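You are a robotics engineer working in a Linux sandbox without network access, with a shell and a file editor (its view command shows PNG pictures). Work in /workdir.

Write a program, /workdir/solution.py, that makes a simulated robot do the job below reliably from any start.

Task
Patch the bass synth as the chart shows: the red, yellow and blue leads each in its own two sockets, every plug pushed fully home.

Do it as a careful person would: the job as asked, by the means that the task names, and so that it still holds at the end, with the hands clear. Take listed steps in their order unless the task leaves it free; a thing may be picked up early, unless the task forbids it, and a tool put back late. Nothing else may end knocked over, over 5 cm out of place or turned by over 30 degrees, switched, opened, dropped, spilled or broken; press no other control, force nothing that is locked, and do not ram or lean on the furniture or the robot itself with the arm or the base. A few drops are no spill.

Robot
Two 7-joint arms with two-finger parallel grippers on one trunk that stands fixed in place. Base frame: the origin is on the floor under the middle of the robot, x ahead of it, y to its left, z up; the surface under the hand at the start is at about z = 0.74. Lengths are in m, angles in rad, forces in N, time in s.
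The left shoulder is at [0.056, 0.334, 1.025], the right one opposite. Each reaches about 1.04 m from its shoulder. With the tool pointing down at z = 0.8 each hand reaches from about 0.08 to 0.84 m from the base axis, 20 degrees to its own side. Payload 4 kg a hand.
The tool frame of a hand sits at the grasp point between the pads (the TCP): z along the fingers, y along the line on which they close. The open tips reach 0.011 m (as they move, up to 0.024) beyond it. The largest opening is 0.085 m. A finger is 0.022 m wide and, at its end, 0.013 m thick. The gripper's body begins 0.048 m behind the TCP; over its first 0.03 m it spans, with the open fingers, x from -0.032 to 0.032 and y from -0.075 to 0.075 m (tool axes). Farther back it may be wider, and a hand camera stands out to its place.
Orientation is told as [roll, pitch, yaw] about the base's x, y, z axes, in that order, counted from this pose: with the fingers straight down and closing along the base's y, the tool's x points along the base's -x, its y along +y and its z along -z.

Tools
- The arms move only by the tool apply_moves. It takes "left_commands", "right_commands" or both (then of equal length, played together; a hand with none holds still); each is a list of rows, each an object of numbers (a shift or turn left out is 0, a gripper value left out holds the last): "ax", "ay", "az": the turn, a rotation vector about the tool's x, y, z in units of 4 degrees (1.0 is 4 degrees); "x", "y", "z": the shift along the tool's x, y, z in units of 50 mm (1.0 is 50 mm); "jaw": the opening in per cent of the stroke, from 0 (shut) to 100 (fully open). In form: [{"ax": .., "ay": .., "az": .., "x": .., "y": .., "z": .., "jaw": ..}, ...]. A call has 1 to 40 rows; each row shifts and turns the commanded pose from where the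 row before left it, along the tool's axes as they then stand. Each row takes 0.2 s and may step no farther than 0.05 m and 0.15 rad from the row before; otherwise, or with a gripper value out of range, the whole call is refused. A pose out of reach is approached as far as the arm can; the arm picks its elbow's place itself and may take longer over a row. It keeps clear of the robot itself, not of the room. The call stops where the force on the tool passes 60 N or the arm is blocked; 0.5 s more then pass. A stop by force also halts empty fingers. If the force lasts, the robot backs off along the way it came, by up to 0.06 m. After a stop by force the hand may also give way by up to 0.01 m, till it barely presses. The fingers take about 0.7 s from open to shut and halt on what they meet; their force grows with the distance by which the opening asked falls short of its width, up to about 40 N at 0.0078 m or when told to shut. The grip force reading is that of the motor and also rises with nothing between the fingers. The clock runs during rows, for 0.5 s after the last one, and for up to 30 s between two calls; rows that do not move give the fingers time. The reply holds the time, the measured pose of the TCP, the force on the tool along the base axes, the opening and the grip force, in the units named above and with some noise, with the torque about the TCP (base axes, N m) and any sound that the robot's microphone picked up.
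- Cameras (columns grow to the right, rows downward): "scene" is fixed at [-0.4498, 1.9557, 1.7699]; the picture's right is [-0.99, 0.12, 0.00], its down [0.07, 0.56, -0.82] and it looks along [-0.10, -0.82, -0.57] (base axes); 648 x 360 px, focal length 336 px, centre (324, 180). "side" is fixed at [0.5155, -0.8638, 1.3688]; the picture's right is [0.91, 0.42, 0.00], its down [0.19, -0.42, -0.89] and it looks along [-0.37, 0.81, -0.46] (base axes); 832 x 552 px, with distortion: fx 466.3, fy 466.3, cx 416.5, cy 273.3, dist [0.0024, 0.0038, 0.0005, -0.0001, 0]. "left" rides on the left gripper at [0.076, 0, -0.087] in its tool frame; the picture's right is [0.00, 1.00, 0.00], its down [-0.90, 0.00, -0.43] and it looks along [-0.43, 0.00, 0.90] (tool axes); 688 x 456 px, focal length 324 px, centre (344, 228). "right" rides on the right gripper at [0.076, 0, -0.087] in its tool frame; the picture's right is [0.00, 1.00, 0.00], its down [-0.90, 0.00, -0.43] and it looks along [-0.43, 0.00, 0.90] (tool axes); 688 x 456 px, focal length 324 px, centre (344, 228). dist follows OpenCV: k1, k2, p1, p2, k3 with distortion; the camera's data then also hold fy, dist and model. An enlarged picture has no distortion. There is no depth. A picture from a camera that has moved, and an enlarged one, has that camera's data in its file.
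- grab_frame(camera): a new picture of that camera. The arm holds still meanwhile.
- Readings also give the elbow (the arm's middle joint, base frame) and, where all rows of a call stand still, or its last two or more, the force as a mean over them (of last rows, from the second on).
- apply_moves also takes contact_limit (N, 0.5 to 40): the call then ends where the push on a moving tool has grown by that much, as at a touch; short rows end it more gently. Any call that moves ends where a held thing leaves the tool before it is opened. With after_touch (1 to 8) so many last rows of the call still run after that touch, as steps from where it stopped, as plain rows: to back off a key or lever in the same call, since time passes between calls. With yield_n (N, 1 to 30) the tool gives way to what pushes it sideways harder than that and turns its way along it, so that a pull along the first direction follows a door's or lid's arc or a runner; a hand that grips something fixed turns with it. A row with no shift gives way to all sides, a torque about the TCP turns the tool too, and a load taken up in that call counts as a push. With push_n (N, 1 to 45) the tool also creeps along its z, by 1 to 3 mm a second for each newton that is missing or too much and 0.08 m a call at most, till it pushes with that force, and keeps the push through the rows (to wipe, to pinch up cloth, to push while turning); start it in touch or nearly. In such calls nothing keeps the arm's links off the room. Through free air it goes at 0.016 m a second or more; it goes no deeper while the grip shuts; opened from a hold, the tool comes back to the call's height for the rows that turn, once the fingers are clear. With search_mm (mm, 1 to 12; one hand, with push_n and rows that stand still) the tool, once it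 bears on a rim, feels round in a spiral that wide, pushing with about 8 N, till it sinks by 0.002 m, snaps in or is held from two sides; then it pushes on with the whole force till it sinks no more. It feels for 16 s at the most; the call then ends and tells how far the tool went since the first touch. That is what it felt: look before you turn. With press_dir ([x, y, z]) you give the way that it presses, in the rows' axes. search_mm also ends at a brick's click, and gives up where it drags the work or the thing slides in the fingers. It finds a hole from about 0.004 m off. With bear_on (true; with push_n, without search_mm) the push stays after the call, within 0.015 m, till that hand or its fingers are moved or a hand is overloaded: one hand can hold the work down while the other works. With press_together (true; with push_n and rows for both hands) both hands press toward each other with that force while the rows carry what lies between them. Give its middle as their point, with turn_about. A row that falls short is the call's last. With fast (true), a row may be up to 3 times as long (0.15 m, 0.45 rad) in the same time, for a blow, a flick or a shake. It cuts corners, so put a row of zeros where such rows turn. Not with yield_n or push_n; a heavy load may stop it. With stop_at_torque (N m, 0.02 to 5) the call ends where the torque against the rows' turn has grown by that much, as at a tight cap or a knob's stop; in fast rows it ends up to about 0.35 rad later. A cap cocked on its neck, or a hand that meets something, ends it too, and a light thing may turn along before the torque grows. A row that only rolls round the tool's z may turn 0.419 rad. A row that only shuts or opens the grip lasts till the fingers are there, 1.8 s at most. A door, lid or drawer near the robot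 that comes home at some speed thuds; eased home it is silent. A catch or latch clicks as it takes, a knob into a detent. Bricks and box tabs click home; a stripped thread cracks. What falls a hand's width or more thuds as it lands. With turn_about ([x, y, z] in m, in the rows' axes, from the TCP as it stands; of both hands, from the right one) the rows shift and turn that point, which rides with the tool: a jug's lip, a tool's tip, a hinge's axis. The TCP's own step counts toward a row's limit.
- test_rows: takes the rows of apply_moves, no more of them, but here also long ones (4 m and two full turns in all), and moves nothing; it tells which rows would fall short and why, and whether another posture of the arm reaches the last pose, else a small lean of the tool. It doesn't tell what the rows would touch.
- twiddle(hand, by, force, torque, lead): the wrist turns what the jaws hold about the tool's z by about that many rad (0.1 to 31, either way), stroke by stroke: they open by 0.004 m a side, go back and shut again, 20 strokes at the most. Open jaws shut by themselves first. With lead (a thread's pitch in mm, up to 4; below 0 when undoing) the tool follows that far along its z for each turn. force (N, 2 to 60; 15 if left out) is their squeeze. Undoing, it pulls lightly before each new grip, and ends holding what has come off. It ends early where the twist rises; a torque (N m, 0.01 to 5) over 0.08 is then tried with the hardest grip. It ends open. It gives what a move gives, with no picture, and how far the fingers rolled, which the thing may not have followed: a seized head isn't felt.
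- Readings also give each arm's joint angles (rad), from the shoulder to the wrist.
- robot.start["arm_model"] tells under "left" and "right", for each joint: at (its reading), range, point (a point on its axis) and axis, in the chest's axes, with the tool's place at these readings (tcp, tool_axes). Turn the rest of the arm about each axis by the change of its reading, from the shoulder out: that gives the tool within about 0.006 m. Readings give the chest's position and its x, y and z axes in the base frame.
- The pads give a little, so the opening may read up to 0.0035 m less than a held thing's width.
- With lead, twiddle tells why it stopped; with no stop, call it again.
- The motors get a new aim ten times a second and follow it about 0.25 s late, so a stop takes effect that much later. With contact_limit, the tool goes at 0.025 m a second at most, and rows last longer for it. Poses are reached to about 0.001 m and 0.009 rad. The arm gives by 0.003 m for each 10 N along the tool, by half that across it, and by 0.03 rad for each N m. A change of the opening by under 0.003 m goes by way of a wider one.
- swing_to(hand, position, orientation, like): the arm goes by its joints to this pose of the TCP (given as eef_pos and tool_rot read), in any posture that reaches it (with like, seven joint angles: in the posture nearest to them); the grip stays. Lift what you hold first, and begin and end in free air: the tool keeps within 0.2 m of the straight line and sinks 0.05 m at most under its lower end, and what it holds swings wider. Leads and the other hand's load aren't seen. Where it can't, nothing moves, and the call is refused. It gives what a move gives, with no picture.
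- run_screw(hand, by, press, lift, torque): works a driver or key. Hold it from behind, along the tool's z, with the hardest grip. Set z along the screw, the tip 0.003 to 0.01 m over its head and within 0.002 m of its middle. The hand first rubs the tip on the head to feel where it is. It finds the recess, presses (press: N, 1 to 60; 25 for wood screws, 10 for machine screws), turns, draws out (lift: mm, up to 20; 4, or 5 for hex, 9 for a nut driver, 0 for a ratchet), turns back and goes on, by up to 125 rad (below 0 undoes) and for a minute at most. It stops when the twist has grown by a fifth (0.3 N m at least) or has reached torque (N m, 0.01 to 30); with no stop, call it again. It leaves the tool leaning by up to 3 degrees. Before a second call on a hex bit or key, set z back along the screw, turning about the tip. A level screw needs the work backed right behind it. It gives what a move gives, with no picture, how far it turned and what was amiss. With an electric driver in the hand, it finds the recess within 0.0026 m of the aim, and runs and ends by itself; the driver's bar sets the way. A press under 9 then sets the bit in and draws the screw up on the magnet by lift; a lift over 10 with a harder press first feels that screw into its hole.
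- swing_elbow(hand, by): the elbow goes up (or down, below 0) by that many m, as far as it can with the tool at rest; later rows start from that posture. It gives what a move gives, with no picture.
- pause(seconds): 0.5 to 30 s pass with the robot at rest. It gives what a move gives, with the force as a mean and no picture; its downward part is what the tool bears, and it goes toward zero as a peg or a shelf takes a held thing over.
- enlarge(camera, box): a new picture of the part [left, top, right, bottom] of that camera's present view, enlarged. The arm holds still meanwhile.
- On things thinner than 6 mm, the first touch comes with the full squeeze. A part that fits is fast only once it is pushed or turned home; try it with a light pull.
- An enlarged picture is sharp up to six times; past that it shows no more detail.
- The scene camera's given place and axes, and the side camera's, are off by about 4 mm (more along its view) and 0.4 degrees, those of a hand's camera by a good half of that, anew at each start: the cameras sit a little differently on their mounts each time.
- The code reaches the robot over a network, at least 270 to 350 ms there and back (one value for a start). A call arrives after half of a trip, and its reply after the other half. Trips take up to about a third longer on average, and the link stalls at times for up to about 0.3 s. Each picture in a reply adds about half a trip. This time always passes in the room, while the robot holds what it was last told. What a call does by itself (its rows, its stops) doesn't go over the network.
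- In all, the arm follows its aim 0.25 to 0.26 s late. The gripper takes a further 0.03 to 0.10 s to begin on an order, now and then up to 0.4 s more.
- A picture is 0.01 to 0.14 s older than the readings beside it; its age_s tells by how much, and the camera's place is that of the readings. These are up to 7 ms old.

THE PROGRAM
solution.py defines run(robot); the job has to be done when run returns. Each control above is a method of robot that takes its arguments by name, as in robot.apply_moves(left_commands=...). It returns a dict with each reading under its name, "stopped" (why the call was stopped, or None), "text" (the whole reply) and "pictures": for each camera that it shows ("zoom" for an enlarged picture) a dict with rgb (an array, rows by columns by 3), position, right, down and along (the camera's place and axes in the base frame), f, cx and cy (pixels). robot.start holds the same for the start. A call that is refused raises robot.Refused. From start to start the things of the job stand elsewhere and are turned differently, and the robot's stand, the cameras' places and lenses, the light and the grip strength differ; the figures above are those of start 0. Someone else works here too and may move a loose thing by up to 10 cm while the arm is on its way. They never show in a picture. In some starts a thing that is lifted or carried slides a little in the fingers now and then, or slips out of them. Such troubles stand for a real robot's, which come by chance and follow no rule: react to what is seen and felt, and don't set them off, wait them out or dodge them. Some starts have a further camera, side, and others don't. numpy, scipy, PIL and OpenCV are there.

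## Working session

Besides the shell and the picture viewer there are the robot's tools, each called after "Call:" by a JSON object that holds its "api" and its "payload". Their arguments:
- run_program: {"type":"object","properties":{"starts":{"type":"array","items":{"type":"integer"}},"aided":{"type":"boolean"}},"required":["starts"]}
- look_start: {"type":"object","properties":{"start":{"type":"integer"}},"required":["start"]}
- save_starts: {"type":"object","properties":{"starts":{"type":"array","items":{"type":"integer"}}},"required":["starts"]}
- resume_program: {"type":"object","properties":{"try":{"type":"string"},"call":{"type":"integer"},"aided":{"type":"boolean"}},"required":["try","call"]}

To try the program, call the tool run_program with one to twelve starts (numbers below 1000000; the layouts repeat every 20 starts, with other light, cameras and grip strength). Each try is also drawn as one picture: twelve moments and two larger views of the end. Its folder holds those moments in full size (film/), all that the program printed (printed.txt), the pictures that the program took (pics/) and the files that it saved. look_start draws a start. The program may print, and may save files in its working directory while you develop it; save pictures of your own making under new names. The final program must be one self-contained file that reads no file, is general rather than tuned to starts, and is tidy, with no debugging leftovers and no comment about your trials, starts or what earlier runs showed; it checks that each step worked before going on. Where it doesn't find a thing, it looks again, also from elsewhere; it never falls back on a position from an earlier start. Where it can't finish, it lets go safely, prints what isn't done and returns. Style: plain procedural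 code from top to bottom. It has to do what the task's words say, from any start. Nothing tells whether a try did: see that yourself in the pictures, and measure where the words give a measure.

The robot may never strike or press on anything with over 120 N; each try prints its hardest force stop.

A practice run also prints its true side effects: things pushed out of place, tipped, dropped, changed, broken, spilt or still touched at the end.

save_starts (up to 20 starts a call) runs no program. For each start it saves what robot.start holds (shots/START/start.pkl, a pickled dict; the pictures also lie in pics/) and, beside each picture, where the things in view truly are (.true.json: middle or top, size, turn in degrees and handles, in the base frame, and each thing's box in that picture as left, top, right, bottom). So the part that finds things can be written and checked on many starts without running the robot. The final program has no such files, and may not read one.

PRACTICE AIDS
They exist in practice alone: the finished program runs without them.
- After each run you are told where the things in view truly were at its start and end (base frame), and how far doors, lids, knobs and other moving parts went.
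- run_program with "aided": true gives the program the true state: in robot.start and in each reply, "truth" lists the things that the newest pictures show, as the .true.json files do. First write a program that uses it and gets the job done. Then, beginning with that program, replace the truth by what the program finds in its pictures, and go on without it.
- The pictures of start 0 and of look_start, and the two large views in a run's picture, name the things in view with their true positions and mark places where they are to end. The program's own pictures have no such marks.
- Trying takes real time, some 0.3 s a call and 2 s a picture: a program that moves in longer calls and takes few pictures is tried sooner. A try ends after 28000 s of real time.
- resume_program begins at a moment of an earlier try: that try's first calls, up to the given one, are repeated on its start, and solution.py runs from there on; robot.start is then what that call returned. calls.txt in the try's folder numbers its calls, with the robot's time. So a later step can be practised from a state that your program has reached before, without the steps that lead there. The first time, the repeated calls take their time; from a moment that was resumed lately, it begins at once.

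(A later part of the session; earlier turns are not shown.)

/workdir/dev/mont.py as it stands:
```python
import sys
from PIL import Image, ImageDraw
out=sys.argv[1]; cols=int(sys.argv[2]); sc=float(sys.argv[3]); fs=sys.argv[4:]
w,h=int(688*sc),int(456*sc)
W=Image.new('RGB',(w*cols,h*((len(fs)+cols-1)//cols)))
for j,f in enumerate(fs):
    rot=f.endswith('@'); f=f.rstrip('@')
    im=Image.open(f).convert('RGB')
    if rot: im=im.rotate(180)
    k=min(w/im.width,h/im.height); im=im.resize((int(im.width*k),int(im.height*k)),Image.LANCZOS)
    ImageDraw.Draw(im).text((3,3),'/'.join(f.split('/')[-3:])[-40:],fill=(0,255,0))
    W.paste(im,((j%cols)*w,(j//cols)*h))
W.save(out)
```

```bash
        azimuth = approaches(cell, hand, nominal_grip(), socket, [*cell.seated, *[s for _, s in turns[:k]]])[0][1]
        azimuth = max(azimuth, np.radians(50))
        tip = hole(cell, socket) + 0.06 * UP + 0.02 * outward(hand, azimuth)
        while tips and np.linalg.norm((tip - hole(cell, turns[0][1]))[:2]) < 0.14:
            tip = tip + 0.005 * outward(hand, azimuth)
        tips.append(tip)
        goals[hand] = upright(hand, cell.held[hand], tip, azimuth)
    glide(cell, goals, 0.015)
    for hand, socket in turns:
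        plug_in(cell, hand, colour, socket)


# ---------------------------------------------------------------- the job

def patch(cell, colour):
    """Takes the next step toward having this lead in its sockets."""
    if not cell.held:
        hand, plug = easiest_plug(cell, colour)
        take(cell, hand, colour, plug)
    elif len(cell.held) == 1:
        hand_over(cell, colour, next(iter(cell.held)))
    else:
        for hand in SIDE:
            if hand in cell.unfit or not (measure_grip(cell, hand, colour) and fit_for_socket(cell.held[hand])):
                cell.unfit.discard(hand)
                give_up_grip(cell, hand)
                return
        plug_in_both(cell, colour)


def get_ready(cell):
    """Brings the hands up, finds the synth, sets the cameras right and reads the chart."""
    rise = {}
    for hand in SIDE:
        position, axes = pose(cell, hand)
        view = make_view(cell.robot.start['pictures'][hand])
        cell.camera[hand] = (axes.T @ (view['eye'] - position), axes.T @ view['axes'])
        cell.grey[hand] = table_grey(view)
        rise[hand] = (np.array([0.42, 0.3 * SIDE[hand], 1.12]), axes)
    glide(cell, rise, 0.03)
    for hand in SIDE:
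        swing_home(cell, hand)
    find_synth(cell)
    for hand in ('right', 'left'):
        calibrate(cell, hand)
        if hand == 'left':
            find_chart(cell, hand)
        go_home(cell, hand)


def run(robot):
    cell = SimpleNamespace(robot=robot, reading=robot.start, camera={}, grey={}, posture={}, held={}, seated={}, unfit=set(),
                           mount={hand: np.zeros(6) for hand in SIDE}, synth=np.array([0, 0, NUT_TOP, 0]), chart=None,
                           leads={}, mistaken=[])
    get_ready(cell)
    order = lead_order(cell)
    trace('chart', cell.chart, order)  #DEV
    for colour in order:
        for _ in range(8):
            if all(socket in cell.seated for socket in cell.chart[colour]):
                break
            patch(cell, colour)
E
cat > dev/hook.py <<'E'


# ======================= dev hooks
import sys, pickle, time
np.set_printoptions(precision=4, suppress=True, linewidth=220)
LOG = open('log.txt', 'w', buffering=1)
DEV = SimpleNamespace(n=0, truth=[], cell=None, calls=0)
def _fmt(a):
    if isinstance(a, (float, np.floating)): return f'{a:.3f}'
    if isinstance(a, np.ndarray): return str(np.round(a, 4 if np.abs(a).max(initial=0) < 1.5 else 1).tolist())
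    if isinstance(a, (list, tuple)): return '(' + ', '.join(_fmt(b) for b in a) + ')'
    if isinstance(a, dict): return '{' + ', '.join(f'{k}: {_fmt(b)}' for k, b in a.items()) + '}'
    return str(a)
def trace(*a):
    print(*[_fmt(b) for b in a], file=LOG)
def trace_move(cell, rows):
    r = cell.reading; DEV.cell = cell
    f = sys._getframe(1); names = []
    while f and len(names) < 4:
        names.append(f.f_code.co_name); f = f.f_back
    extra = [l for l in r['text'].split('\n') if l and not l.startswith(('left_', 'right_', 'chest', 'time', 'stopped'))]
    print(f"~{r['time']:.1f} #{cell.robot.calls} {'<'.join(names[1:])}", *[f"{h[0].upper()} {r[h + '_eef_pos']} F{r[h + '_ft_force']} o{r[h + '_opening']} q{np.round(r[h + '_joint angles'], 1).tolist()}" for h in rows], ('STOP ' + r['stopped'][:110]) if r['stopped'] else '', *extra, file=LOG)
def trace_picture(cell, hand, picture):
    DEV.n += 1; DEV.cell = cell
    ok, png = cv2.imencode('.png', picture['rgb'][:, :, ::-1])
    d = dict({k: v for k, v in picture.items() if k != 'rgb'}, png=png, mount=cell.mount[hand], grey=cell.grey[hand], pose=pose(cell, hand), hand=hand,
             synth=cell.synth.copy(), held=dict(cell.held), seated=dict(cell.seated), truth=cell.robot.truth, caller=sys._getframe(2).f_code.co_name)
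    pickle.dump(d, open(f'v{DEV.n:03d}.pkl', 'wb'))
    picture['n'] = DEV.n
    print(f'[v{DEV.n:03d} {hand} {d["caller"]}]', file=LOG)
def _true_plug(cell, centre):
    t = [t for t in cell.robot.truth if t['name'] == 'patch plug']
    return min(t, key=lambda t: np.linalg.norm(t['centre'] - centre)) if t else None
def trace_fit(cell, what, views, plug, ref=None, hand=None):
    if plug is None:
        return trace(' FIT', what, None)
    centre = plug[0] + plug[1] * (MIDDLE - 0.039); t = _true_plug(cell, centre)
    msg = [' FIT', what, agreement(views, plug), plug]
    if ref is not None: msg += ['d', np.round((plug[0] - ref[0]) * 1000, 1) + 0.0, 'deg', np.degrees(np.arccos(min(1, plug[1] @ ref[1])))]
    if t: msg += ['TRUE err', np.round((centre - t['centre']) * 1000, 1), 'tilt', np.degrees(np.arccos(abs(plug[1, 2]))), t['tilt']]
    if hand:
        g = in_tool(cell, hand, plug); s = -g[0, 0] / g[1, 0]
        msg += ['theta', np.degrees(np.arctan2(-g[1, 0], g[1, 2])), 'slid', s * 1000, 'g', (g[0, 2] + s * g[1, 2]) * 1000, 'y', g[0, 1] * 1000]
    trace(*msg)
    for v in views:
        im = np.ascontiguousarray(v['rgb'][:, :, ::-1]).copy()
        e = (v['edges'] > 0).astype(np.uint8); im[cv2.morphologyEx(e, cv2.MORPH_GRADIENT, np.ones((2, 2), np.uint8)) > 0] = (255, 255, 255)
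        pts, shown = outline(plug, v['eye'])
        for u in project(v, pts[shown]): cv2.circle(im, tuple(int(k) for k in np.round(u)), 2, (0, 255, 0), -1)
        cv2.circle(im, tuple(int(k) for k in np.round(project(v, plug[0] + plug[1] * MIDDLE))), 3, (255, 0, 255), -1)
        cv2.imwrite(f"f{v['picture']['n']:03d}.jpg", im)
def trace_tip(cell, hand, socket):
    trace('  tip-hole', (tip_of(cell, hand) - hole(cell, socket)) * 1000)
def trace_hang(cell, holder):
    if not HANG: return
    for k in range(6):
        cell.robot.grab_frame(camera='scene')
        a = in_world(cell, holder, cell.held[holder])
        trace('  hang', [(np.array(t['centre']) - a[0], t['tilt'], t['yaw']) for t in cell.robot.truth if t['name'] == 'patch plug' and t['centre'][2] > 0.76], a[1])
HANG = False
class _Spy:
    def __init__(self, robot):
        self._r = robot; self.start = robot.start; self.Refused = robot.Refused; self.truth = robot.start.get('truth', []); self.calls = 0
    def __getattr__(self, name):
        def call(**kw):
            r = getattr(self._r, name)(**kw); self.calls += 1
            if r.get('pictures') and 'truth' in r: self.truth = r['truth']
            return r
        return call
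_run = run
def run(robot):
    t = time.process_time()
    try:
        _run(_Spy(robot))
    finally:
        trace('END cpu', time.process_time() - t)
E
cat > dev/build.sh <<'E'
#!/bin/sh
# build.sh dev [extra.py] | final
cd /workdir
if [ "$1" = final ]; then grep -v '#DEV' dev/core.py > solution.py; else cat dev/core.py dev/hook.py $2 > solution.py; fi
python -m py_compile solution.py && wc -l solution.py
E
echo "HANG = True" > dev/x_hang.py
sh dev/build.sh dev dev/x_hang.py
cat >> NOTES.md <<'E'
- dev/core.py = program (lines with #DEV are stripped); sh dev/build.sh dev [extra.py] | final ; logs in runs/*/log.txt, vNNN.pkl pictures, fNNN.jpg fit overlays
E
cat > /tmp/t.py <<'E'
import sys,pickle,time
src=open('/workdir/dev/core.py').read()
exec(src)
def trace(*a): print(*a)
p=pickle.load(open('/workdir/runs/007_start19/chart.pkl','rb'))
p=dict(p); rgb=cv2.resize(p['rgb'][40:308,120:525],None,fx=1.7,fy=1.7); p['rgb']=rgb
v=make_view(p,grey=np.array([1.09,1,.9]))
np.set_printoptions(precision=2,suppress=True)
print(len(dark_dots(v)),read_chart(v))
cell=SimpleNamespace(synth=np.array([0.52,0.05,NUT_TOP,0.03]),chart=dict(red=[4,8],yellow=[7,9],blue=[1,10]),seated={})
t=time.time(); print(lead_order(cell),time.time()-t)
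for c,s in (('blue',[]),('yellow',[1,10]),('red',[1,10,7,9])):
    cost,turns=best_turns(cell,cell.chart[c],s)
    print(c,cost,turns,[np.degrees(approaches(cell,h,nominal_grip(),k,s+[x for _,x in turns[:i]])[0][1]) for i,(h,k) in enumerate(turns)])
E
python /tmp/t.py
```

```text
1136 solution.py
chart {'red': array([0., 0., 0., 0., 1., 0., 0., 0., 1., 0., 0., 0.]), 'yellow': array([0., 0., 0., 0., 0., 0., 0., 1., 0., 1., 0., 0.]), 'blue': array([0., 1., 0., 0., 0., 0., 0., 0., 0., 0., 1., 0.])}
17 {'red': [4, 8], 'yellow': [7, 9], 'blue': [1, 10]}
order costs {('', 'yellow'): np.float64(0.09), ('', 'red'): np.float64(0.32), ('', 'blue'): np.float64(0.06), ('r', 'yellow'): np.float64(4.09), ('r', 'blue'): np.float64(3.74), ('y', 'red'): np.float64(4.05), ('y', 'blue'): np.float64(1.18), ('b', 'yellow'): np.float64(0.09), ('b', 'red'): np.float64(0.48), ('yr', 'blue'): np.float64(4.84), ('rb', 'yellow'): np.float64(4.09), ('yb', 'red'): np.float64(4.05)}
('blue', 'yellow', 'red') 12.798346996307373
blue 0.0560332123636782 [('right', 10), ('left', 1)] [np.float64(90.0), np.float64(75.0)]
yellow 0.08861822525955648 [('left', 9), ('right', 7)] [np.float64(75.0), np.float64(75.0)]
red 4.047061799661421 [('left', 4), ('right', 8)] [np.float64(75.0), np.float64(5.0)]
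```

Call:
{"api": "run_program", "payload": {"starts": [0], "aided": true}}

```text
start 0: the program crashed; ended at 270 s after 160 calls; force stops 0; side effects: blue patch b is still touched; picture: runs/011_start0/film.png
truly, at the start (base frame, m): patch lead middle [0.293, 0.153, 0.743]; patch plug middle [0.258, 0.326, 0.747], turned 11.0 degrees; patch plug middle [0.329, -0.019, 0.747], turned 11.0 degrees; patch lead middle [0.349, 0.017, 0.743]; patch plug middle [0.329, 0.192, 0.747], turned 7.0 degrees; patch plug middle [0.369, -0.158, 0.747], turned 7.0 degrees; patch lead middle [0.413, 0.15, 0.743]; patch plug middle [0.439, 0.324, 0.747], turned -9.0 degrees; patch plug middle [0.386, -0.024, 0.747], turned -9.0 degrees; bass synth middle [0.52, 0.05, 0.769], turned -88.0 degrees; bass synth tone knob middle [0.477, 0.177, 0.805], turned to 200.0 degrees (shut 0.0, open 300.0); bass synth rate knob middle [0.541, 0.117, 0.805], turned to 90.0 degrees (shut 0.0, open 300.0); bass synth decay knob middle [0.479, 0.115, 0.805], turned to 120.0 degrees (shut 0.0, open 300.0); bass synth tune knob middle [0.539, 0.179, 0.805], turned to 150.0 degrees (shut 0.0, open 300.0); diffuser block middle [0.506, -0.325, 0.78], turned -93.0 degrees; diffuser block middle [0.578, -0.33, 0.78], turned -94.0 degrees
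truly, at the end (base frame, m): patch lead middle [0.293, 0.153, 0.743]; patch plug middle [0.258, 0.326, 0.747], turned 11.0 degrees; patch plug middle [0.329, -0.019, 0.747], turned 11.0 degrees; patch lead middle [0.349, 0.017, 0.743]; patch plug middle [0.329, 0.192, 0.747], turned 7.0 degrees; patch plug middle [0.369, -0.158, 0.747], turned 7.0 degrees; patch lead middle [0.394, -0.053, 1.021]; patch plug middle [0.4, -0.053, 0.853], turned 94.0 degrees; patch plug middle [0.37, -0.129, 1.081], turned 19.0 degrees; bass synth tone knob middle [0.477, 0.177, 0.805], turned to 200.0 degrees (shut 0.0, open 300.0); bass synth decay knob middle [0.479, 0.115, 0.805], turned to 120.0 degrees (shut 0.0, open 300.0); bass synth tune knob middle [0.539, 0.179, 0.805], turned to 150.0 degrees (shut 0.0, open 300.0); bass synth rate knob middle [0.541, 0.117, 0.805], turned to 90.0 degrees (shut 0.0, open 300.0); bass synth middle [0.52, 0.05, 0.769], turned -88.0 degrees; patch chart middle [0.785, 0.058, 0.873], turned -100.0 degrees; diffuser block middle [0.362, -0.326, 0.78], turned -92.0 degrees
truly, parts that move: bass synth tone knob turns from 0 (shut) to 300 (open) degrees: 200 at the start, 200 to 200 on the way, 200 at the end; bass synth rate knob turns from 0 (shut) to 300 (open) degrees: 90 at the start, 90 to 90 on the way, 90 at the end; bass synth decay knob turns from 0 (shut) to 300 (open) degrees: 120 at the start, 120 to 120 on the way, 120 at the end; bass synth tune knob turns from 0 (shut) to 300 (open) degrees: 150 at the start, 150 to 150 on the way, 150 at the end
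Traceback (most recent call last):
  File "solution.py", line 1133, in run
    _run(_Spy(robot))
    ~~~~^^^^^^^^^^^^^
  File "solution.py", line 1059, in run
    patch(cell, colour)
    ~~~~~^^^^^^^^^^^^^^
  File "solution.py", line 1018, in patch
    hand_over(cell, colour, next(iter(cell.held)))
    ~~~~~~~~~^^^^^^^^^^^^^^^^^^^^^^^^^^^^^^^^^^^^^
  File "solution.py", line 878, in hand_over
    take(cell, OTHER[holder], colour, hanging_plug(cell, holder))
    ~~~~^^^^^^^^^^^^^^^^^^^^^^^^^^^^^^^^^^^^^^^^^^^^^^^^^^^^^^^^^
  File "solution.py", line 797, in take
    raise Setback(f'the {colour} plug is not where it was expected')
<run_path>.Setback: the yellow plug is not where it was expected
```

```bash
cd /workdir; cut -c1-260 runs/011_start0/log.txt | grep -v '^~' | cut -c1-330; grep '^~' runs/011_start0/log.txt | cut -c1-210 | head -60
```

```text
[v001 right <genexpr>]
synth [0.5212, 0.0456, 0.7981, 0.0282]
[v002 right calibrate]
[v003 right calibrate]
[v004 right calibrate]
calib right [-2.2, -2.1, 1.0, -0.6, -0.6, 0.4] [518.6, 47.3, 798.0, 28.2] rms 0.036 (12, 12, 11)
[v005 left calibrate]
[v006 left calibrate]
[v007 left calibrate]
calib left [0.1, -0.5, -2.2, -5.3, -0.6, -1.6] [518.8, 48.3, 797.9, 28.2] rms 0.035 (12, 12, 11)
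[v008 left find_chart]
chart {red: [0.0, 0.0, 0.0, 0.0, 1.0, 0.0, 0.0, 0.0, 1.0, 0.0, 0.0, 0.0], yellow: [0.0, 0.0, 0.0, 0.0, 0.0, 0.0, 0.0, 1.0, 0.0, 1.0, 0.0, 0.0], blue: [0.0, 1.0, 0.0, 0.0, 0.0, 0.0, 0.0, 0.0, 0.0, 0.0, 1.0, 0.0]}
order costs {('', 'yellow'): 0.090, ('', 'red'): 0.350, ('', 'blue'): 0.050, ('r', 'yellow'): 4.110, ('r', 'blue'): 3.740, ('y', 'red'): 4.070, ('y', 'blue'): 1.210, ('b', 'yellow'): 0.090, ('b', 'red'): 0.480, ('yr', 'blue'): 4.870, ('rb', 'yellow'): 4.110, (
chart {red: (4, 8), yellow: (7, 9), blue: (1, 10)} (blue, yellow, red)
[v009 left easiest_plug]
[v010 right easiest_plug]
plugs blue ((1.000, [[0.3888, -0.0111, 0.7464], [-0.1566, -0.9849, 0.0738]]), (1.000, [[0.4377, 0.3116, 0.7464], [0.1536, 0.9863, -0.0607]]), (0.940, [[0.3882, -0.011, 0.7464], [-0.1661, -0.9833, -0.0743]])) options ((2.760, left, [0.3888, -0.0111, 0.7464]), (
  reach every row is in reach
[v011 left sight_plug]
[v012 left sight_plug]
   cand 0.974 [[0.4377, 0.3125, 0.7465], [0.1478, 0.989, 0.0029]] [-0.0, 0.0009, 0.0001]
 FIT sight 0.974 [[0.4377, 0.3125, 0.7465], [0.1478, 0.989, 0.0029]] TRUE err [0.4, 0.4, -0.4] tilt 89.835 90
  reach every row is in reach
[v013 left close_on]
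 FIT last look 0.981 [[0.4375, 0.3115, 0.7479], [0.149, 0.9887, 0.0131]] d [-0.2, -1.0, 1.3] deg 0.592 TRUE err [0.3, -0.7, 1.0] tilt 89.247 90
  short [0.1763, 0.1648, -0.2486]
  hang (([0.0001, 0.0101, -0.0086], 55, 93.000), ([-0.0039, -0.0979, -0.2486], 3, 81.000)) [-0.0002, 0.8288, -0.5596]
  hang (([0.0001, 0.0101, -0.0086], 55, 93.000), ([-0.0089, -0.0909, -0.2506], 2, 79.000)) [-0.0002, 0.8288, -0.5596]
  hang (([0.0001, 0.0101, -0.0086], 55, 93.000), ([-0.0029, -0.1109, -0.2466], 5, 82.000)) [-0.0002, 0.8288, -0.5596]
  hang (([0.0001, 0.0101, -0.0086], 55, 93.000), ([-0.0079, -0.0759, -0.2516], 5, 79.000)) [-0.0002, 0.8288, -0.5596]
  hang (([0.0001, 0.0101, -0.0086], 55, 93.000), ([-0.0059, -0.1139, -0.2466], 5, 81.000)) [-0.0002, 0.8288, -0.5596]
  hang (([0.0001, 0.0101, -0.0086], 55, 93.000), ([-0.0039, -0.0799, -0.2516], 5, 80.000)) [-0.0002, 0.8288, -0.5596]
  reach every row is in reach
[v014 right sight_plug]
[v015 right sight_plug]
   cand 0.948 [[0.363, 0.0269, 0.8512], [0.0524, -0.0039, -0.9986]] [-0.0059, 0.0228, 0.0125]
 FIT sight 0.948 [[0.363, 0.0269, 0.8512], [0.0524, -0.0039, -0.9986]] TRUE err [0.7, -0.1, 0.2] tilt 3.011 3
  reach every row is in reach
[v016 right close_on]
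 FIT last look 0.772 [[0.3629, 0.0274, 0.8514], [0.0577, -0.0351, -0.9977]] d [-0.1, 0.4, 0.2] deg 1.812 TRUE err [0.6, -0.1, 0.5] tilt 3.871 3
  short [-0.7666, -0.1286, -0.3725]
[v017 left measure_grip]
 FIT grip 0.790 [[0.3707, 0.0898, 0.9461], [0.0063, 0.5763, -0.8172]] d [0.5, 0.2, 2.9] deg 0.166 TRUE err [-0.3, 0.7, 4.3] tilt 35.191 35 theta 90.196 slid 3.558 g 15.526 y -0.527
  hang (([-0.0025, 0.0857, -0.2361], 12, 100.000), ([-0.0005, -0.0073, -0.0091], 42, 64.000)) [0.0013, -0.7036, -0.7106]
  hang (([0.0055, 0.0817, -0.2361], 12, 98.000), ([-0.0005, -0.0073, -0.0091], 42, 64.000)) [0.0013, -0.7036, -0.7106]
  hang (([0.0055, 0.0797, -0.2361], 13, 98.000), ([-0.0005, -0.0073, -0.0091], 42, 64.000)) [0.0013, -0.7036, -0.7106]
  hang (([0.0055, 0.0797, -0.2361], 13, 98.000), ([-0.0005, -0.0073, -0.0091], 42, 64.000)) [0.0013, -0.7036, -0.7106]
  hang (([0.0055, 0.0797, -0.2361], 13, 98.000), ([-0.0005, -0.0073, -0.0091], 42, 64.000)) [0.0013, -0.7036, -0.7106]
  hang (([0.0055, 0.0797, -0.2361], 13, 98.000), ([-0.0005, -0.0073, -0.0091], 42, 64.000)) [0.0013, -0.7036, -0.7106]
  reach every row is in reach
[v018 left sight_plug]
[v019 left sight_plug]
   cand 0.249 [[0.4543, -0.0122, 0.9119], [0.1529, -0.779, -0.6082]] [0.0841, -0.0128, 0.062]
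   cand 0.427 [[0.4346, 0.0261, 0.931], [-0.1588, -0.8268, -0.5397]] [0.0644, 0.0254, 0.0812]
   cand 0.413 [[0.4523, -0.1087, 0.8571], [0.677, 0.6359, 0.3706]] [0.082, -0.1093, 0.0072]
   cand 0.289 [[0.4266, -0.0112, 0.9142], [-0.0256, -0.7288, -0.6842]] [0.0563, -0.0118, 0.0643]
   cand 0.449 [[0.406, -0.1111, 0.8559], [-0.7169, 0.6171, 0.3244]] [0.0358, -0.1117, 0.0061]
   cand 0.884 [[0.3764, -0.0376, 0.8672], [-0.0187, -0.1457, -0.9891]] [0.0062, -0.0383, 0.0174]
   cand 0.884 [[0.3764, -0.0376, 0.8672], [-0.0187, -0.1457, -0.9892]] [0.0062, -0.0383, 0.0174]
   cand 0.884 [[0.3764, -0.0376, 0.8672], [-0.0187, -0.1457, -0.9891]] [0.0062, -0.0383, 0.0174]
 FIT sight 0.884 [[0.3764, -0.0376, 0.8672], [-0.0187, -0.1457, -0.9891]] TRUE err [0.2, 1.6, 1.4] tilt 8.450 13
  reach every row is in reach
[v020 left close_on]
 FIT last look 0.953 [[0.3764, -0.0386, 0.8665], [-0.0289, -0.1915, -0.9811]] d [-0.1, -0.9, -0.7] deg 2.726 TRUE err [0.0, 0.1, 0.7] tilt 11.168 13
  short [-0.6896, 0.3984, -0.37]
[v021 left measure_grip]
 FIT grip 0.685 [[0.3702, 0.0901, 0.943], [0.0045, -0.5143, -0.8576]] d [0.3, -0.7, 3.2] deg 28.079 TRUE err [0.2, -6.1, 5.7] tilt 30.950 5 theta 24.228 slid 5.176 g 23.233 y -0.279
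  hang (([0.0044, 0.0787, -0.2406], 12, 97.000), ([0.0004, -0.0083, -0.0086], 43, 65.000)) [0.0081, -0.7085, -0.7057]
  hang (([0.0044, 0.0787, -0.2396], 12, 97.000), ([0.0004, -0.0083, -0.0086], 43, 65.000)) [0.0081, -0.7085, -0.7057]
  hang (([0.0044, 0.0787, -0.2396], 12, 97.000), ([0.0004, -0.0083, -0.0086], 43, 65.000)) [0.0081, -0.7085, -0.7057]
  hang (([0.0044, 0.0787, -0.2396], 12, 97.000), ([0.0004, -0.0083, -0.0086], 43, 65.000)) [0.0081, -0.7085, -0.7057]
  hang (([0.0044, 0.0787, -0.2396], 12, 97.000), ([0.0004, -0.0083, -0.0086], 43, 65.000)) [0.0081, -0.7085, -0.7057]
  hang (([0.0044, 0.0787, -0.2396], 12, 97.000), ([0.0004, -0.0083, -0.0086], 43, 65.000)) [0.0081, -0.7085, -0.7057]
  reach every row is in reach
[v022 left sight_plug]
[v023 left sight_plug]
   cand 0.206 [[0.4445, -0.0976, 0.8715], [-0.5594, -0.7442, -0.3649]] [0.0763, -0.0991, 0.0225]
   cand 0.340 [[0.4167, -0.0112, 0.9135], [-0.0551, -0.8666, -0.496]] [0.0485, -0.0127, 0.0645]
   cand 0.367 [[0.4021, 0.0298, 0.9331], [0.2556, 0.7567, 0.6017]] [0.0339, 0.0284, 0.0842]
   cand 0.215 [[0.4017, -0.0985, 0.8664], [0.6351, 0.7713, -0.0411]] [0.0334, -0.1, 0.0174]
   cand 0.321 [[0.3865, -0.0193, 0.9084], [-0.4262, -0.7496, -0.5064]] [0.0183, -0.0207, 0.0595]
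   cand 0.232 [[0.3588, -0.1081, 0.8605], [-0.6425, 0.7306, -0.2313]] [-0.0095, -0.1095, 0.0116]
   cand 0.404 [[0.4456, -0.0142, 0.9113], [0.0036, -0.8624, -0.5062]] [0.0774, -0.0157, 0.0623]
   cand 0.363 [[0.4235, 0.0325, 0.9325], [-0.118, -0.9248, -0.3617]] [0.0553, 0.031, 0.0836]
   cand 0.538 [[0.4135, 0.0611, 0.9452], [-0.3559, 0.8074, 0.4705]] [0.0453, 0.0596, 0.0962]
   cand 0.475 [[0.4082, 0.0713, 0.9481], [0.2935, 0.8288, 0.4763]] [0.04, 0.0698, 0.0991]
   cand 0.904 [[0.3746, -0.0379, 0.8625], [-0.0289, -0.1644, -0.986]] [0.0064, -0.0394, 0.0135]
 FIT sight 0.904 [[0.3746, -0.0379, 0.8625], [-0.0289, -0.1644, -0.986]] TRUE err [0.3, 1.1, 0.7] tilt 9.610 12
  reach every row is in reach
[v024 left close_on]
 FIT last look 0.949 [[0.3746, -0.0384, 0.8621], [-0.0319, -0.1811, -0.983]] d [0.0, -0.5, -0.4] deg 0.985 TRUE err [0.3, 0.4, 0.3] tilt 10.595 12
  short [0.1837, -0.1671, -0.2588]
[v025 left measure_grip]
 FIT grip 0.737 [[0.3692, 0.0904, 0.9438], [-0.0039, -0.0455, -0.999]] d [0.3, 0.9, 2.1] deg 2.094 TRUE err [0.2, 0.9, 2.8] tilt 2.619 2 theta 52.223 slid 1.556 g 18.378 y -0.262
[v026 right measure_grip]
 FIT grip 0.751 [[0.3707, -0.0915, 0.9415], [-0.0084, 0.242, -0.9702]] d [0.2, -1.0, 0.1] deg 15.920 TRUE err [0.6, 1.4, 0.9] tilt 14.011 0 theta 41.001 slid -1.287 g 16.999 y 0.199
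  hang (([-0.0, 0.0098, -0.0112], 45, 100.000), ([0.008, -0.0702, -0.2362], 29, 75.000)) [-0.0027, 0.7057, -0.7085]
  hang (([-0.0, 0.0098, -0.0112], 45, 100.000), ([-0.013, -0.0912, -0.2342], 24, 68.000)) [-0.0027, 0.7057, -0.7085]
  hang (([-0.0, 0.0098, -0.0112], 45, 100.000), ([0.011, -0.0702, -0.2362], 29, 76.000)) [-0.0027, 0.7057, -0.7085]
  hang (([-0.0, 0.0098, -0.0112], 45, 100.000), ([-0.013, -0.0912, -0.2342], 24, 68.000)) [-0.0027, 0.7057, -0.7085]
  hang (([-0.0, 0.0098, -0.0112], 45, 100.000), ([0.006, -0.0722, -0.2362], 29, 73.000)) [-0.0027, 0.7057, -0.7085]
  hang (([-0.0, 0.0098, -0.0112], 45, 100.000), ([-0.003, -0.0852, -0.2352], 25, 72.000)) [-0.0027, 0.7057, -0.7085]
  reach every row is in reach
[v027 right sight_plug]
[v028 right sight_plug]
   cand 0.795 [[0.3696, 0.0333, 0.8663], [0.0677, 0.4302, -0.9002]] [-0.0019, 0.0344, 0.0165]
   cand 0.795 [[0.3696, 0.0333, 0.8663], [0.0677, 0.4302, -0.9002]] [-0.0019, 0.0344, 0.0165]
   cand 0.410 [[0.3694, 0.024, 0.8751], [0.0428, -0.9636, 0.2641]] [-0.0021, 0.0251, 0.0254]
   cand 0.795 [[0.3696, 0.0333, 0.8663], [0.0671, 0.4277, -0.9014]] [-0.0019, 0.0344, 0.0165]
 FIT sight 0.795 [[0.3696, 0.0333, 0.8663], [0.0671, 0.4277, -0.9014]] TRUE err [0.4, -0.6, 0.5] tilt 25.657 26
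  reach every row is in reach
[v029 right close_on]
 FIT last look 0.791 [[0.369, 0.0338, 0.8667], [0.0815, 0.4177, -0.9049]] d [-0.6, 0.5, 0.4] deg 1.025 TRUE err [-0.0, -0.2, 0.9] tilt 25.189 26
  short [-0.2368, 0.5852, 0.5494]
[v030 left measure_grip]
 FIT grip 0.359 [[0.3703, 0.0853, 0.949], [-0.0056, -0.3839, -0.9234]] d [-0.1, -5.1, 6.3] deg 19.907 TRUE err [0.2, -8.3, 9.9] tilt 22.576 2 theta 32.316 slid 17.460 g 32.738 y -0.188
  hang (([0.0418, 0.0759, -0.2356], 16, 91.000), ([-0.0002, -0.0091, -0.0096], 42, 19.000)) [0.0021, -0.7098, -0.7044]
  hang (([0.0168, 0.0659, -0.2376], 20, 98.000), ([-0.0002, -0.0091, -0.0096], 42, 19.000)) [0.0021, -0.7098, -0.7044]
  hang (([0.0398, 0.0569, -0.2366], 20, 91.000), ([-0.0002, -0.0091, -0.0096], 42, 19.000)) [0.0021, -0.7098, -0.7044]
  hang (([0.0258, 0.0819, -0.2356], 16, 96.000), ([-0.0002, -0.0091, -0.0096], 42, 19.000)) [0.0021, -0.7098, -0.7044]
  hang (([0.0268, 0.0469, -0.2376], 23, 93.000), ([-0.0002, -0.0091, -0.0096], 42, 19.000)) [0.0021, -0.7098, -0.7044]
  hang (([0.0368, 0.0829, -0.2356], 15, 93.000), ([-0.0002, -0.0091, -0.0096], 42, 19.000)) [0.0021, -0.7098, -0.7044]
  reach every row is in reach
[v031 left sight_plug]
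[v032 left sight_plug]
 FIT sight None
END cpu 35.517
~2.9 #1 glide<get_ready<run L [0.4208, 0.2998, 1.1199] F[-0.1, 0.4, -0.2] o0.0852 q[-0.9, 0.5, -1.6, 1.5, 0.5, 1.7, 2.5] R [0.4203, -0.3005, 1.1203] F[-0.7, -1.0, -0.2] o0.0851 q[-0.4, 0.1, -0.5, 1.5, 0.1, 1.5,
~8.4 #2 get_ready<run<run L [0.4198, 0.3606, 1.038] F[0.4, -0.1, 0.6] o0.0852 q[-1.3, 1.3, -1.9, 1.7, 0.6, 1.5, 1.0] 
~15.1 #3 get_ready<run<run R [0.4209, -0.3612, 1.038] F[0.6, -0.7, 0.9] o0.0851 q[-1.3, 1.3, -1.9, 1.7, 0.6, 1.5, 1.0] 
~20.3 #5 glide<calibrate<get_ready R [0.5193, -0.1426, 0.8909] F[0.7, -0.1, 0.0] o0.0851 q[-0.9, 1.6, -1.6, 1.8, 0.8, 0.8, 0.9]  right joints allow a turn about the tool's z of: [5.585, -2.443]
~24.2 #7 glide<calibrate<get_ready R [0.5102, -0.0512, 0.9495] F[-0.8, 0.7, -0.3] o0.0851 q[-0.3, 0.8, -1.3, 1.6, 0.8, 1.0, 0.1]  right joints allow a turn about the tool's z of: [4.538, -3.316]
~28.4 #9 glide<calibrate<get_ready R [0.4518, -0.0666, 0.928] F[0.2, 0.5, 0.1] o0.0851 q[0.7, 0.2, 0.2, 2.3, 1.1, -0.1, -1.1]  right joints allow a turn about the tool's z of: [4.538, -4.538]
~31.8 #11 glide<go_home<get_ready R [0.4311, -0.0803, 0.9804] F[-0.4, -0.5, -0.2] o0.0851 q[-0.2, 0.2, -0.9, 2.2, 0.7, 0.2, -0.7]  right joints allow a turn about the tool's z of: [4.363, -4.363]
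~35.2 #12 glide<go_home<get_ready R [0.4217, -0.3617, 1.0388] F[0.0, -0.2, 0.2] o0.0851 q[-1.3, 1.3, -1.9, 1.6, 0.5, 1.5, 1.0]  right joints allow a turn about the tool's z of: [5.236, -2.618]
~39.0 #13 glide<calibrate<get_ready L [0.5152, 0.1111, 0.8923] F[-0.2, -0.8, 0.1] o0.0852 q[-0.8, 1.5, -1.6, 1.8, 0.9, 0.7, 0.8]  left joints allow a turn about the tool's z of: [2.618, -5.585]
~43.0 #15 glide<calibrate<get_ready L [0.5065, 0.0195, 0.9487] F[0.4, -0.4, -0.2] o0.0852 q[-0.2, 0.8, -1.2, 1.6, 0.8, 1.0, 0.1]  left joints allow a turn about the tool's z of: [3.316, -4.538]
~47.2 #17 glide<calibrate<get_ready L [0.4492, 0.0359, 0.9288] F[0.1, 1.0, -0.7] o0.0852 q[0.3, 0.3, -0.4, 2.2, 1.8, 0.2, -1.8]  left joints allow a turn about the tool's z of: [6.109, -1.396]
~51.1 #19 glide<find_chart<get_ready L [0.4974, 0.1084, 1.0586] F[0.4, 1.1, -0.9] o0.0852 q[0.1, 0.2, -0.7, 2.4, 2.3, 0.8, -2.6]  left joints allow a turn about the tool's z of: [5.76, -1.222]
~59.2 #21 glide<go_home<get_ready L [0.4205, 0.3606, 1.0383] F[-0.3, -0.6, -0.4] o0.0852 q[-1.1, 1.6, -2.4, 1.7, 0.8, 1.8, 0.6]  left joints allow a turn about the tool's z of: [2.618, -5.236]
~78.0 #24 set_jaw<take<patch L [0.4207, 0.3603, 1.0383] F[0.1, 0.1, 1.3] o0.0244 q[-1.1, 1.6, -2.4, 1.7, 0.8, 1.8, 0.6]  left joints allow a turn about the tool's z of: [2.618, -5.236]
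~81.5 #26 glide<sight_plug<take L [0.3974, 0.3825, 0.9078] F[0.6, -0.4, 0.3] o0.0244 q[-1.0, 1.3, -1.9, 2.0, 1.1, 1.7, 0.6]  left joints allow a turn about the tool's z of: [2.618, -4.887]
~84.2 #28 glide<sight_plug<take L [0.4982, 0.3676, 0.9085] F[0.4, -0.4, -0.5] o0.0244 q[-0.8, 1.3, -1.8, 1.7, 1.2, 1.7, 0.8]  left joints allow a turn about the tool's z of: [2.269, -5.934]
~87.2 #31 glide<close_on<take L [0.4368, 0.3129, 0.8755] F[0.0, -0.3, 0.1] o0.0244 q[-0.8, 1.3, -1.8, 2.0, 1.2, 1.6, 0.5]  left joints allow a turn about the tool's z of: [2.618, -5.934]
~88.9 #32 glide<close_on<take L [0.4369, 0.3119, 0.8049] F[1.3, 0.7, -0.5] o0.0244 q[-0.7, 1.4, -1.7, 2.0, 1.4, 1.6, 0.4]  left joints allow a turn about the tool's z of: [2.618, -5.934]
~90.8 #34 glide<close_on<take L [0.4381, 0.3122, 0.7953] F[0.5, -0.3, -0.1] o0.0244 q[-0.7, 1.4, -1.6, 2.0, 1.4, 1.5, 0.4]  left joints allow a turn about the tool's z of: [2.618, -5.934]
~92.8 #35 shift<close_on<take L [0.4388, 0.3122, 0.7759] F[-0.1, -0.3, -0.2] o0.0244 q[-0.7, 1.4, -1.6, 2.0, 1.4, 1.5, 0.4]  left joints allow a turn about the tool's z of: [2.618, -5.934]
~94.9 #36 shift<close_on<take L [0.4378, 0.3126, 0.7653] F[-0.2, 0.4, 0.9] o0.0244 q[-0.7, 1.4, -1.6, 2.1, 1.5, 1.5, 0.4]  left joints allow a turn about the tool's z of: [2.618, -3.491]
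~96.1 #37 set_jaw<close_on<take L [0.4379, 0.3125, 0.7654] F[-0.2, -0.2, 0.6] o0.0132 q[-0.7, 1.4, -1.6, 2.1, 1.5, 1.5, 0.4]  left joints allow a turn about the tool's z of: [2.618, -3.491]
~99.8 #38 glide<hand_over<patch L [0.4367, 0.3131, 0.9502] F[0.2, 0.2, -0.7] o0.0132 q[-0.8, 1.1, -1.9, 1.8, 1.1, 1.7, 0.5]  left joints allow a turn about the tool's z of: [2.618, -4.538]
~105.0 #39 glide<hand_over<patch L [0.3689, 0.1318, 1.1032] F[-1.2, -0.4, -0.3] o0.0132 q[-0.7, 1.1, -2.2, 1.8, 0.8, 1.4, 0.2]  left joints allow a turn about the tool's z of: [3.316, -4.538]
~109.6 #46 set_jaw<take<hand_over R [0.4221, -0.3622, 1.0383] F[-0.1, 0.6, -0.5] o0.0236 q[-1.3, 1.3, -1.9, 1.6, 0.5, 1.5, 1.0]  right joints allow a turn about the tool's z of: [5.236, -2.618]
~113.4 #48 glide<sight_plug<take R [0.4691, -0.1614, 0.8883] F[0.2, -1.3, 0.3] o0.0236 q[-0.9, 1.5, -1.6, 1.9, 0.8, 0.8, 0.8]  right joints allow a turn about the tool's z of: [5.585, -2.618]
~116.0 #50 glide<sight_plug<take R [0.3696, -0.1629, 0.8889] F[0.2, -0.4, 0.5] o0.0236 q[-1.1, 1.4, -1.6, 2.2, 0.9, 0.7, 0.7]  right joints allow a turn about the tool's z of: [5.76, -2.793]
~119.2 #53 glide<close_on<take R [0.3776, -0.0751, 0.9267] F[0.4, 0.2, 0.3] o0.0236 q[-0.8, 1.4, -1.6, 2.1, 0.9, 0.7, 0.7]  right joints allow a turn about the tool's z of: [5.585, -2.793]
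~120.8 #54 glide<close_on<take R [0.3684, -0.0208, 0.885] F[0.5, -0.9, -0.1] o0.0236 q[-0.6, 1.3, -1.5, 2.2, 1.0, 0.4, 0.5]  right joints allow a turn about the tool's z of: [5.76, -2.793]
~122.8 #56 glide<close_on<take R [0.3687, -0.0133, 0.88] F[0.3, -0.4, -0.2] o0.0236 q[-0.6, 1.3, -1.4, 2.2, 1.1, 0.4, 0.5]  right joints allow a turn about the tool's z of: [5.76, -2.793]
~124.9 #57 shift<close_on<take R [0.3666, 0.0024, 0.8683] F[0.1, -0.5, 0.4] o0.0236 q[-0.5, 1.3, -1.4, 2.2, 1.1, 0.3, 0.5]  right joints allow a turn about the tool's z of: [5.76, -2.793]
~126.9 #58 shift<close_on<take R [0.3651, 0.0124, 0.8627] F[-0.1, -1.1, 0.0] o0.0236 q[-0.5, 1.3, -1.3, 2.2, 1.1, 0.3, 0.5]  right joints allow a turn about the tool's z of: [5.76, -2.793]
~128.4 #59 set_jaw<close_on<take R [0.3652, 0.0123, 0.8627] F[-0.3, -1.0, 0.0] o0.0128 q[-0.5, 1.3, -1.3, 2.2, 1.1, 0.3, 0.5]  right joints allow a turn about the tool's z of: [5.76, -2.793]
~131.2 #60 glide<side_by_side<hand_over L [0.3701, 0.1046, 0.9521] F[0.1, 0.7, -0.5] o0.0132 q[-0.8, 1.6, -2.0, 2.2, 1.2, 0.9, 0.2] R [0.37, -0.1056, 0.9518] F[-0.1, -0.4, 0.1] o0.0128 q[-0.9, 1.3, -1.7, 2.2, 0
~135.7 #62 glide<give_up_grip<patch R [0.3702, -0.1234, 1.1083] F[-0.2, -0.6, -1.4] o0.0128 q[-0.6, 0.6, -1.8, 1.6, 0.5, 1.5, 0.4] L [0.3698, 0.0203, 0.8701] F[-0.3, -0.6, -0.3] o0.0132 q[-0.6, 1.6, -1.7, 2.3, 
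~137.0 #63 set_jaw<let_go<give_up_grip L [0.3698, 0.0205, 0.8703] F[-0.2, 0.6, -0.2] o0.0237 q[-0.6, 1.6, -1.7, 2.3, 1.6, 0.7, -0.1]  left joints allow a turn about the tool's z of: [3.142, -2.967]
~139.6 #64 shift<let_go<give_up_grip L [0.371, 0.0529, 0.8937] F[0.4, 0.3, -0.4] o0.0237 q[-0.7, 1.6, -1.8, 2.3, 1.5, 0.8, 0.0]  left joints allow a turn about the tool's z of: [2.967, -5.76]
~141.6 #65 glide<give_up_grip<patch L [0.3701, 0.1348, 0.9499] F[0.1, 0.1, -0.6] o0.0237 q[-0.9, 1.6, -2.0, 2.2, 1.1, 1.0, 0.3]  left joints allow a turn about the tool's z of: [3.142, -5.411]
~142.9 #66 glide<hand_over<patch R [0.3704, -0.1243, 1.1086] F[0.4, 1.3, 0.1] o0.0128 q[-0.6, 0.6, -1.8, 1.6, 0.5, 1.5, 0.4]  right joints allow a turn about the tool's z of: [4.189, -3.142]
~146.9 #73 set_jaw<take<hand_over L [0.3701, 0.1348, 0.9498] F[0.1, -0.1, -0.4] o0.0237 q[-0.9, 1.6, -2.0, 2.2, 1.1, 1.0, 0.3]  left joints allow a turn about the tool's z of: [3.142, -5.411]
~149.0 #75 glide<sight_plug<take L [0.3695, 0.1664, 0.9012] F[-0.5, 1.0, -0.3] o0.0237 q[-1.0, 1.7, -1.9, 2.2, 1.1, 1.0, 0.4]  left joints allow a turn about the tool's z of: [2.967, -5.76]
~151.7 #77 glide<sight_plug<take L [0.4705, 0.1665, 0.8996] F[0.2, -0.2, 0.2] o0.0237 q[-0.9, 1.7, -1.9, 1.9, 1.1, 1.1, 0.6]  left joints allow a turn about the tool's z of: [2.618, -5.585]
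~157.0 #80 glide<close_on<take L [0.3773, 0.0773, 0.9255] F[0.1, 0.3, -0.5] o0.0237 q[-0.8, 1.7, -1.8, 2.2, 1.3, 0.8, 0.2]  left joints allow a turn about the tool's z of: [2.967, -5.76]
~158.7 #81 glide<close_on<take L [0.3786, 0.0148, 0.893] F[0.1, 0.8, -1.0] o0.0237 q[-0.7, 1.8, -1.7, 2.2, 1.6, 0.7, 0.0]  left joints allow a turn about the tool's z of: [2.967, -2.967]
~160.6 #83 glide<close_on<take L [0.3768, 0.0064, 0.8894] F[-0.6, 0.5, 0.3] o0.0237 q[-0.6, 1.8, -1.7, 2.2, 1.6, 0.7, -0.0]  left joints allow a turn about the tool's z of: [2.967, -2.967]
~162.6 #84 shift<close_on<take L [0.3763, -0.0107, 0.8803] F[0.0, -0.1, -0.6] o0.0237 q[-0.6, 1.8, -1.7, 2.2, 1.7, 0.7, -0.1]  left joints allow a turn about the tool's z of: [4.538, -2.967]
~164.7 #85 shift<close_on<take L [0.377, -0.0213, 0.8762] F[0.4, -0.1, -0.4] o0.0237 q[-0.6, 1.8, -1.7, 2.2, 1.8, 0.7, -0.1]  left joints allow a turn about the tool's z of: [4.538, -2.967]
~166.1 #86 set_jaw<close_on<take L [0.377, -0.0214, 0.8762] F[-0.9, -0.2, -0.1] o0.0131 q[-0.6, 1.8, -1.7, 2.2, 1.8, 0.7, -0.1]  left joints allow a turn about the tool's z of: [4.538, -2.967]
~169.8 #87 glide<side_by_side<hand_over L [0.3699, 0.1065, 0.9518] F[0.2, 0.5, -0.4] o0.0131 q[-0.8, 1.6, -2.0, 2.2, 1.2, 0.9, 0.2] R [0.3687, -0.1061, 0.9522] F[0.3, 0.7, 0.1] o0.0128 q[-0.9, 1.3, -1.7, 2.2, 0
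~174.3 #89 glide<give_up_grip<patch R [0.3707, -0.1232, 1.1082] F[0.9, 0.5, -1.0] o0.0128 q[-0.6, 0.6, -1.8, 1.6, 0.5, 1.5, 0.4] L [0.3696, 0.0199, 0.8697] F[-0.3, -0.4, 0.4] o0.0131 q[-0.6, 1.6, -1.7, 2.3, 1.7
~175.6 #90 set_jaw<let_go<give_up_grip L [0.3699, 0.0207, 0.8699] F[0.2, 1.0, -0.2] o0.0236 q[-0.6, 1.6, -1.7, 2.3, 1.7, 0.7, -0.1]  left joints allow a turn about the tool's z of: [3.142, -2.793]
~178.2 #91 shift<let_go<give_up_grip L [0.3698, 0.0522, 0.893] F[0.0, 0.1, 0.5] o0.0236 q[-0.7, 1.6, -1.8, 2.3, 1.5, 0.8, -0.0]  left joints allow a turn about the tool's z of: [2.967, -5.76]
~180.3 #92 glide<give_up_grip<patch L [0.3694, 0.1347, 0.9497] F[-0.9, -0.2, 0.8] o0.0236 q[-0.9, 1.6, -2.0, 2.2, 1.1, 1.0, 0.3]  left joints allow a turn about the tool's z of: [3.142, -5.585]
~181.5 #93 glide<hand_over<patch R [0.3695, -0.1232, 1.1081] F[0.8, 0.4, -1.2] o0.0128 q[-0.6, 0.6, -1.8, 1.6, 0.5, 1.5, 0.4]  right joints allow a turn about the tool's z of: [4.189, -3.142]
~185.5 #100 set_jaw<take<hand_over L [0.3696, 0.1344, 0.9494] F[0.9, 0.1, -0.4] o0.0236 q[-0.9, 1.6, -2.0, 2.2, 1.1, 1.0, 0.3]  left joints allow a turn about the tool's z of: [3.142, -5.585]
~187.6 #102 glide<sight_plug<take L [0.3479, 0.174, 0.899] F[-0.2, -0.5, -0.9] o0.0236 q[-1.0, 1.8, -1.9, 2.2, 1.0, 1.2, 0.6]  left joints allow a turn about the tool's z of: [2.793, -5.76]
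~190.1 #104 glide<sight_plug<take L [0.4454, 0.1552, 0.9] F[0.5, -0.3, 0.2] o0.0236 q[-0.8, 1.8, -1.9, 1.9, 1.0, 1.2, 0.7]  left joints allow a turn about the tool's z of: [2.443, -5.585]
~196.0 #107 glide<close_on<take L [0.3772, 0.0783, 0.9181] F[-0.7, -0.6, 0.6] o0.0236 q[-0.8, 1.8, -1.8, 2.2, 1.3, 0.8, 0.3]  left joints allow a turn about the tool's z of: [2.967, -5.76]
~197.6 #108 glide<close_on<take L [0.3763, 0.0153, 0.8879] F[-0.1, 0.2, -0.6] o0.0236 q[-0.7, 1.8, -1.7, 2.2, 1.6, 0.7, 0.0]  left joints allow a turn about the tool's z of: [2.967, -5.934]
~199.6 #110 glide<close_on<take L [0.3758, 0.0068, 0.8839] F[0.1, 0.0, 1.0] o0.0236 q[-0.7, 1.8, -1.7, 2.2, 1.7, 0.7, -0.0]  left joints allow a turn about the tool's z of: [2.967, -2.967]
```

View /workdir/runs/011_start0/film.png

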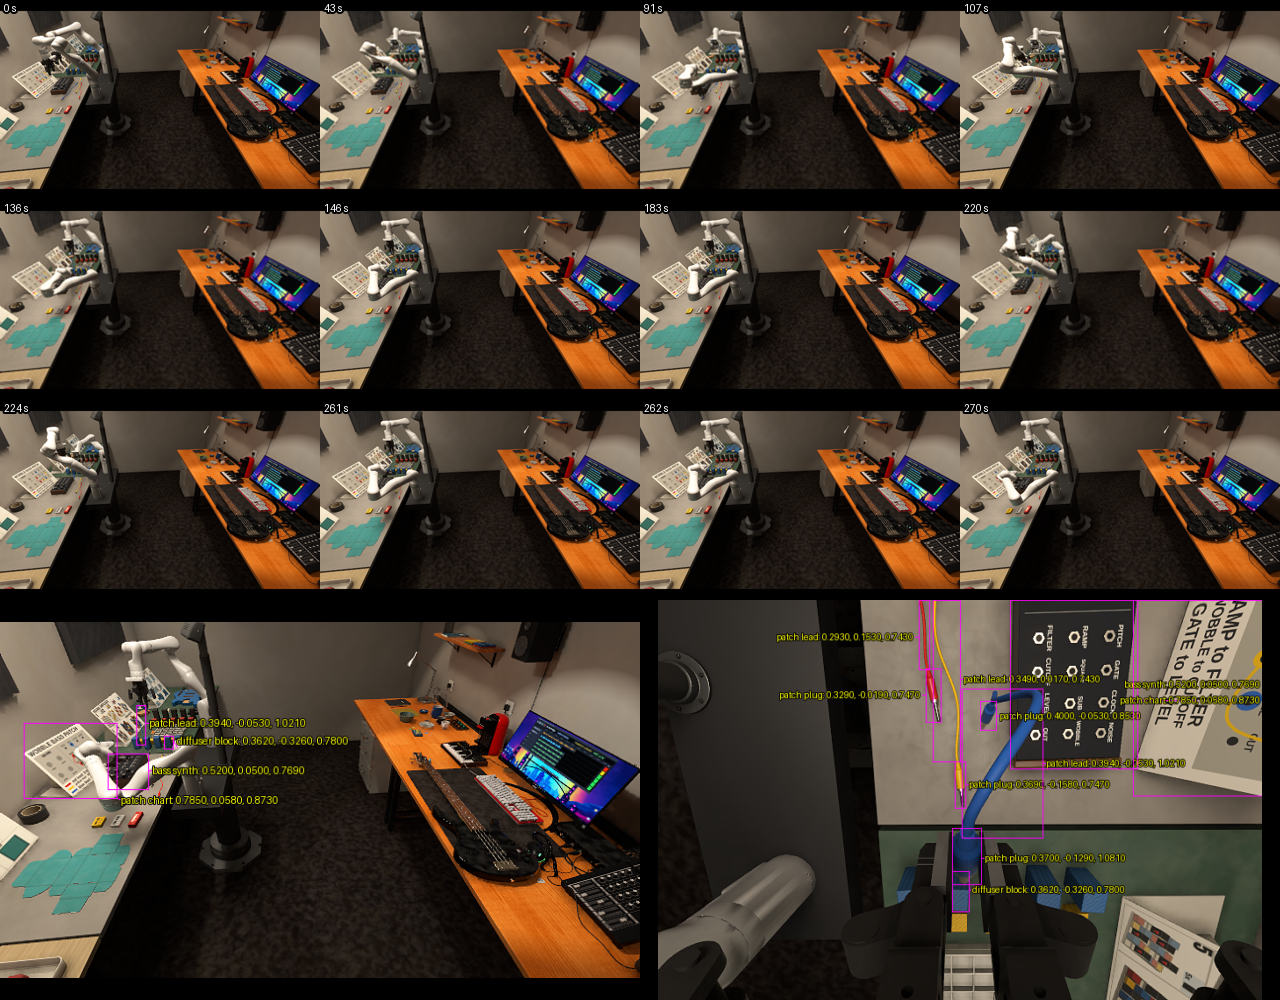

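```bash
cd /workdir/runs/011_start0 && python - <<'E'
import pickle,cv2
for n in (21,25,26,30):
    d=pickle.load(open(f'v{n:03d}.pkl','rb')); cv2.imwrite(f'/tmp/v{n}.png',cv2.imdecode(d['png'],1))
E
python ../../dev/mont.py /tmp/m.png 3 0.75 /tmp/v21.png /tmp/v26.png /tmp/v30.png f021.jpg f026.jpg f030.jpg f016.jpg f019.jpg f013.jpg
```

```text
(no output)
```

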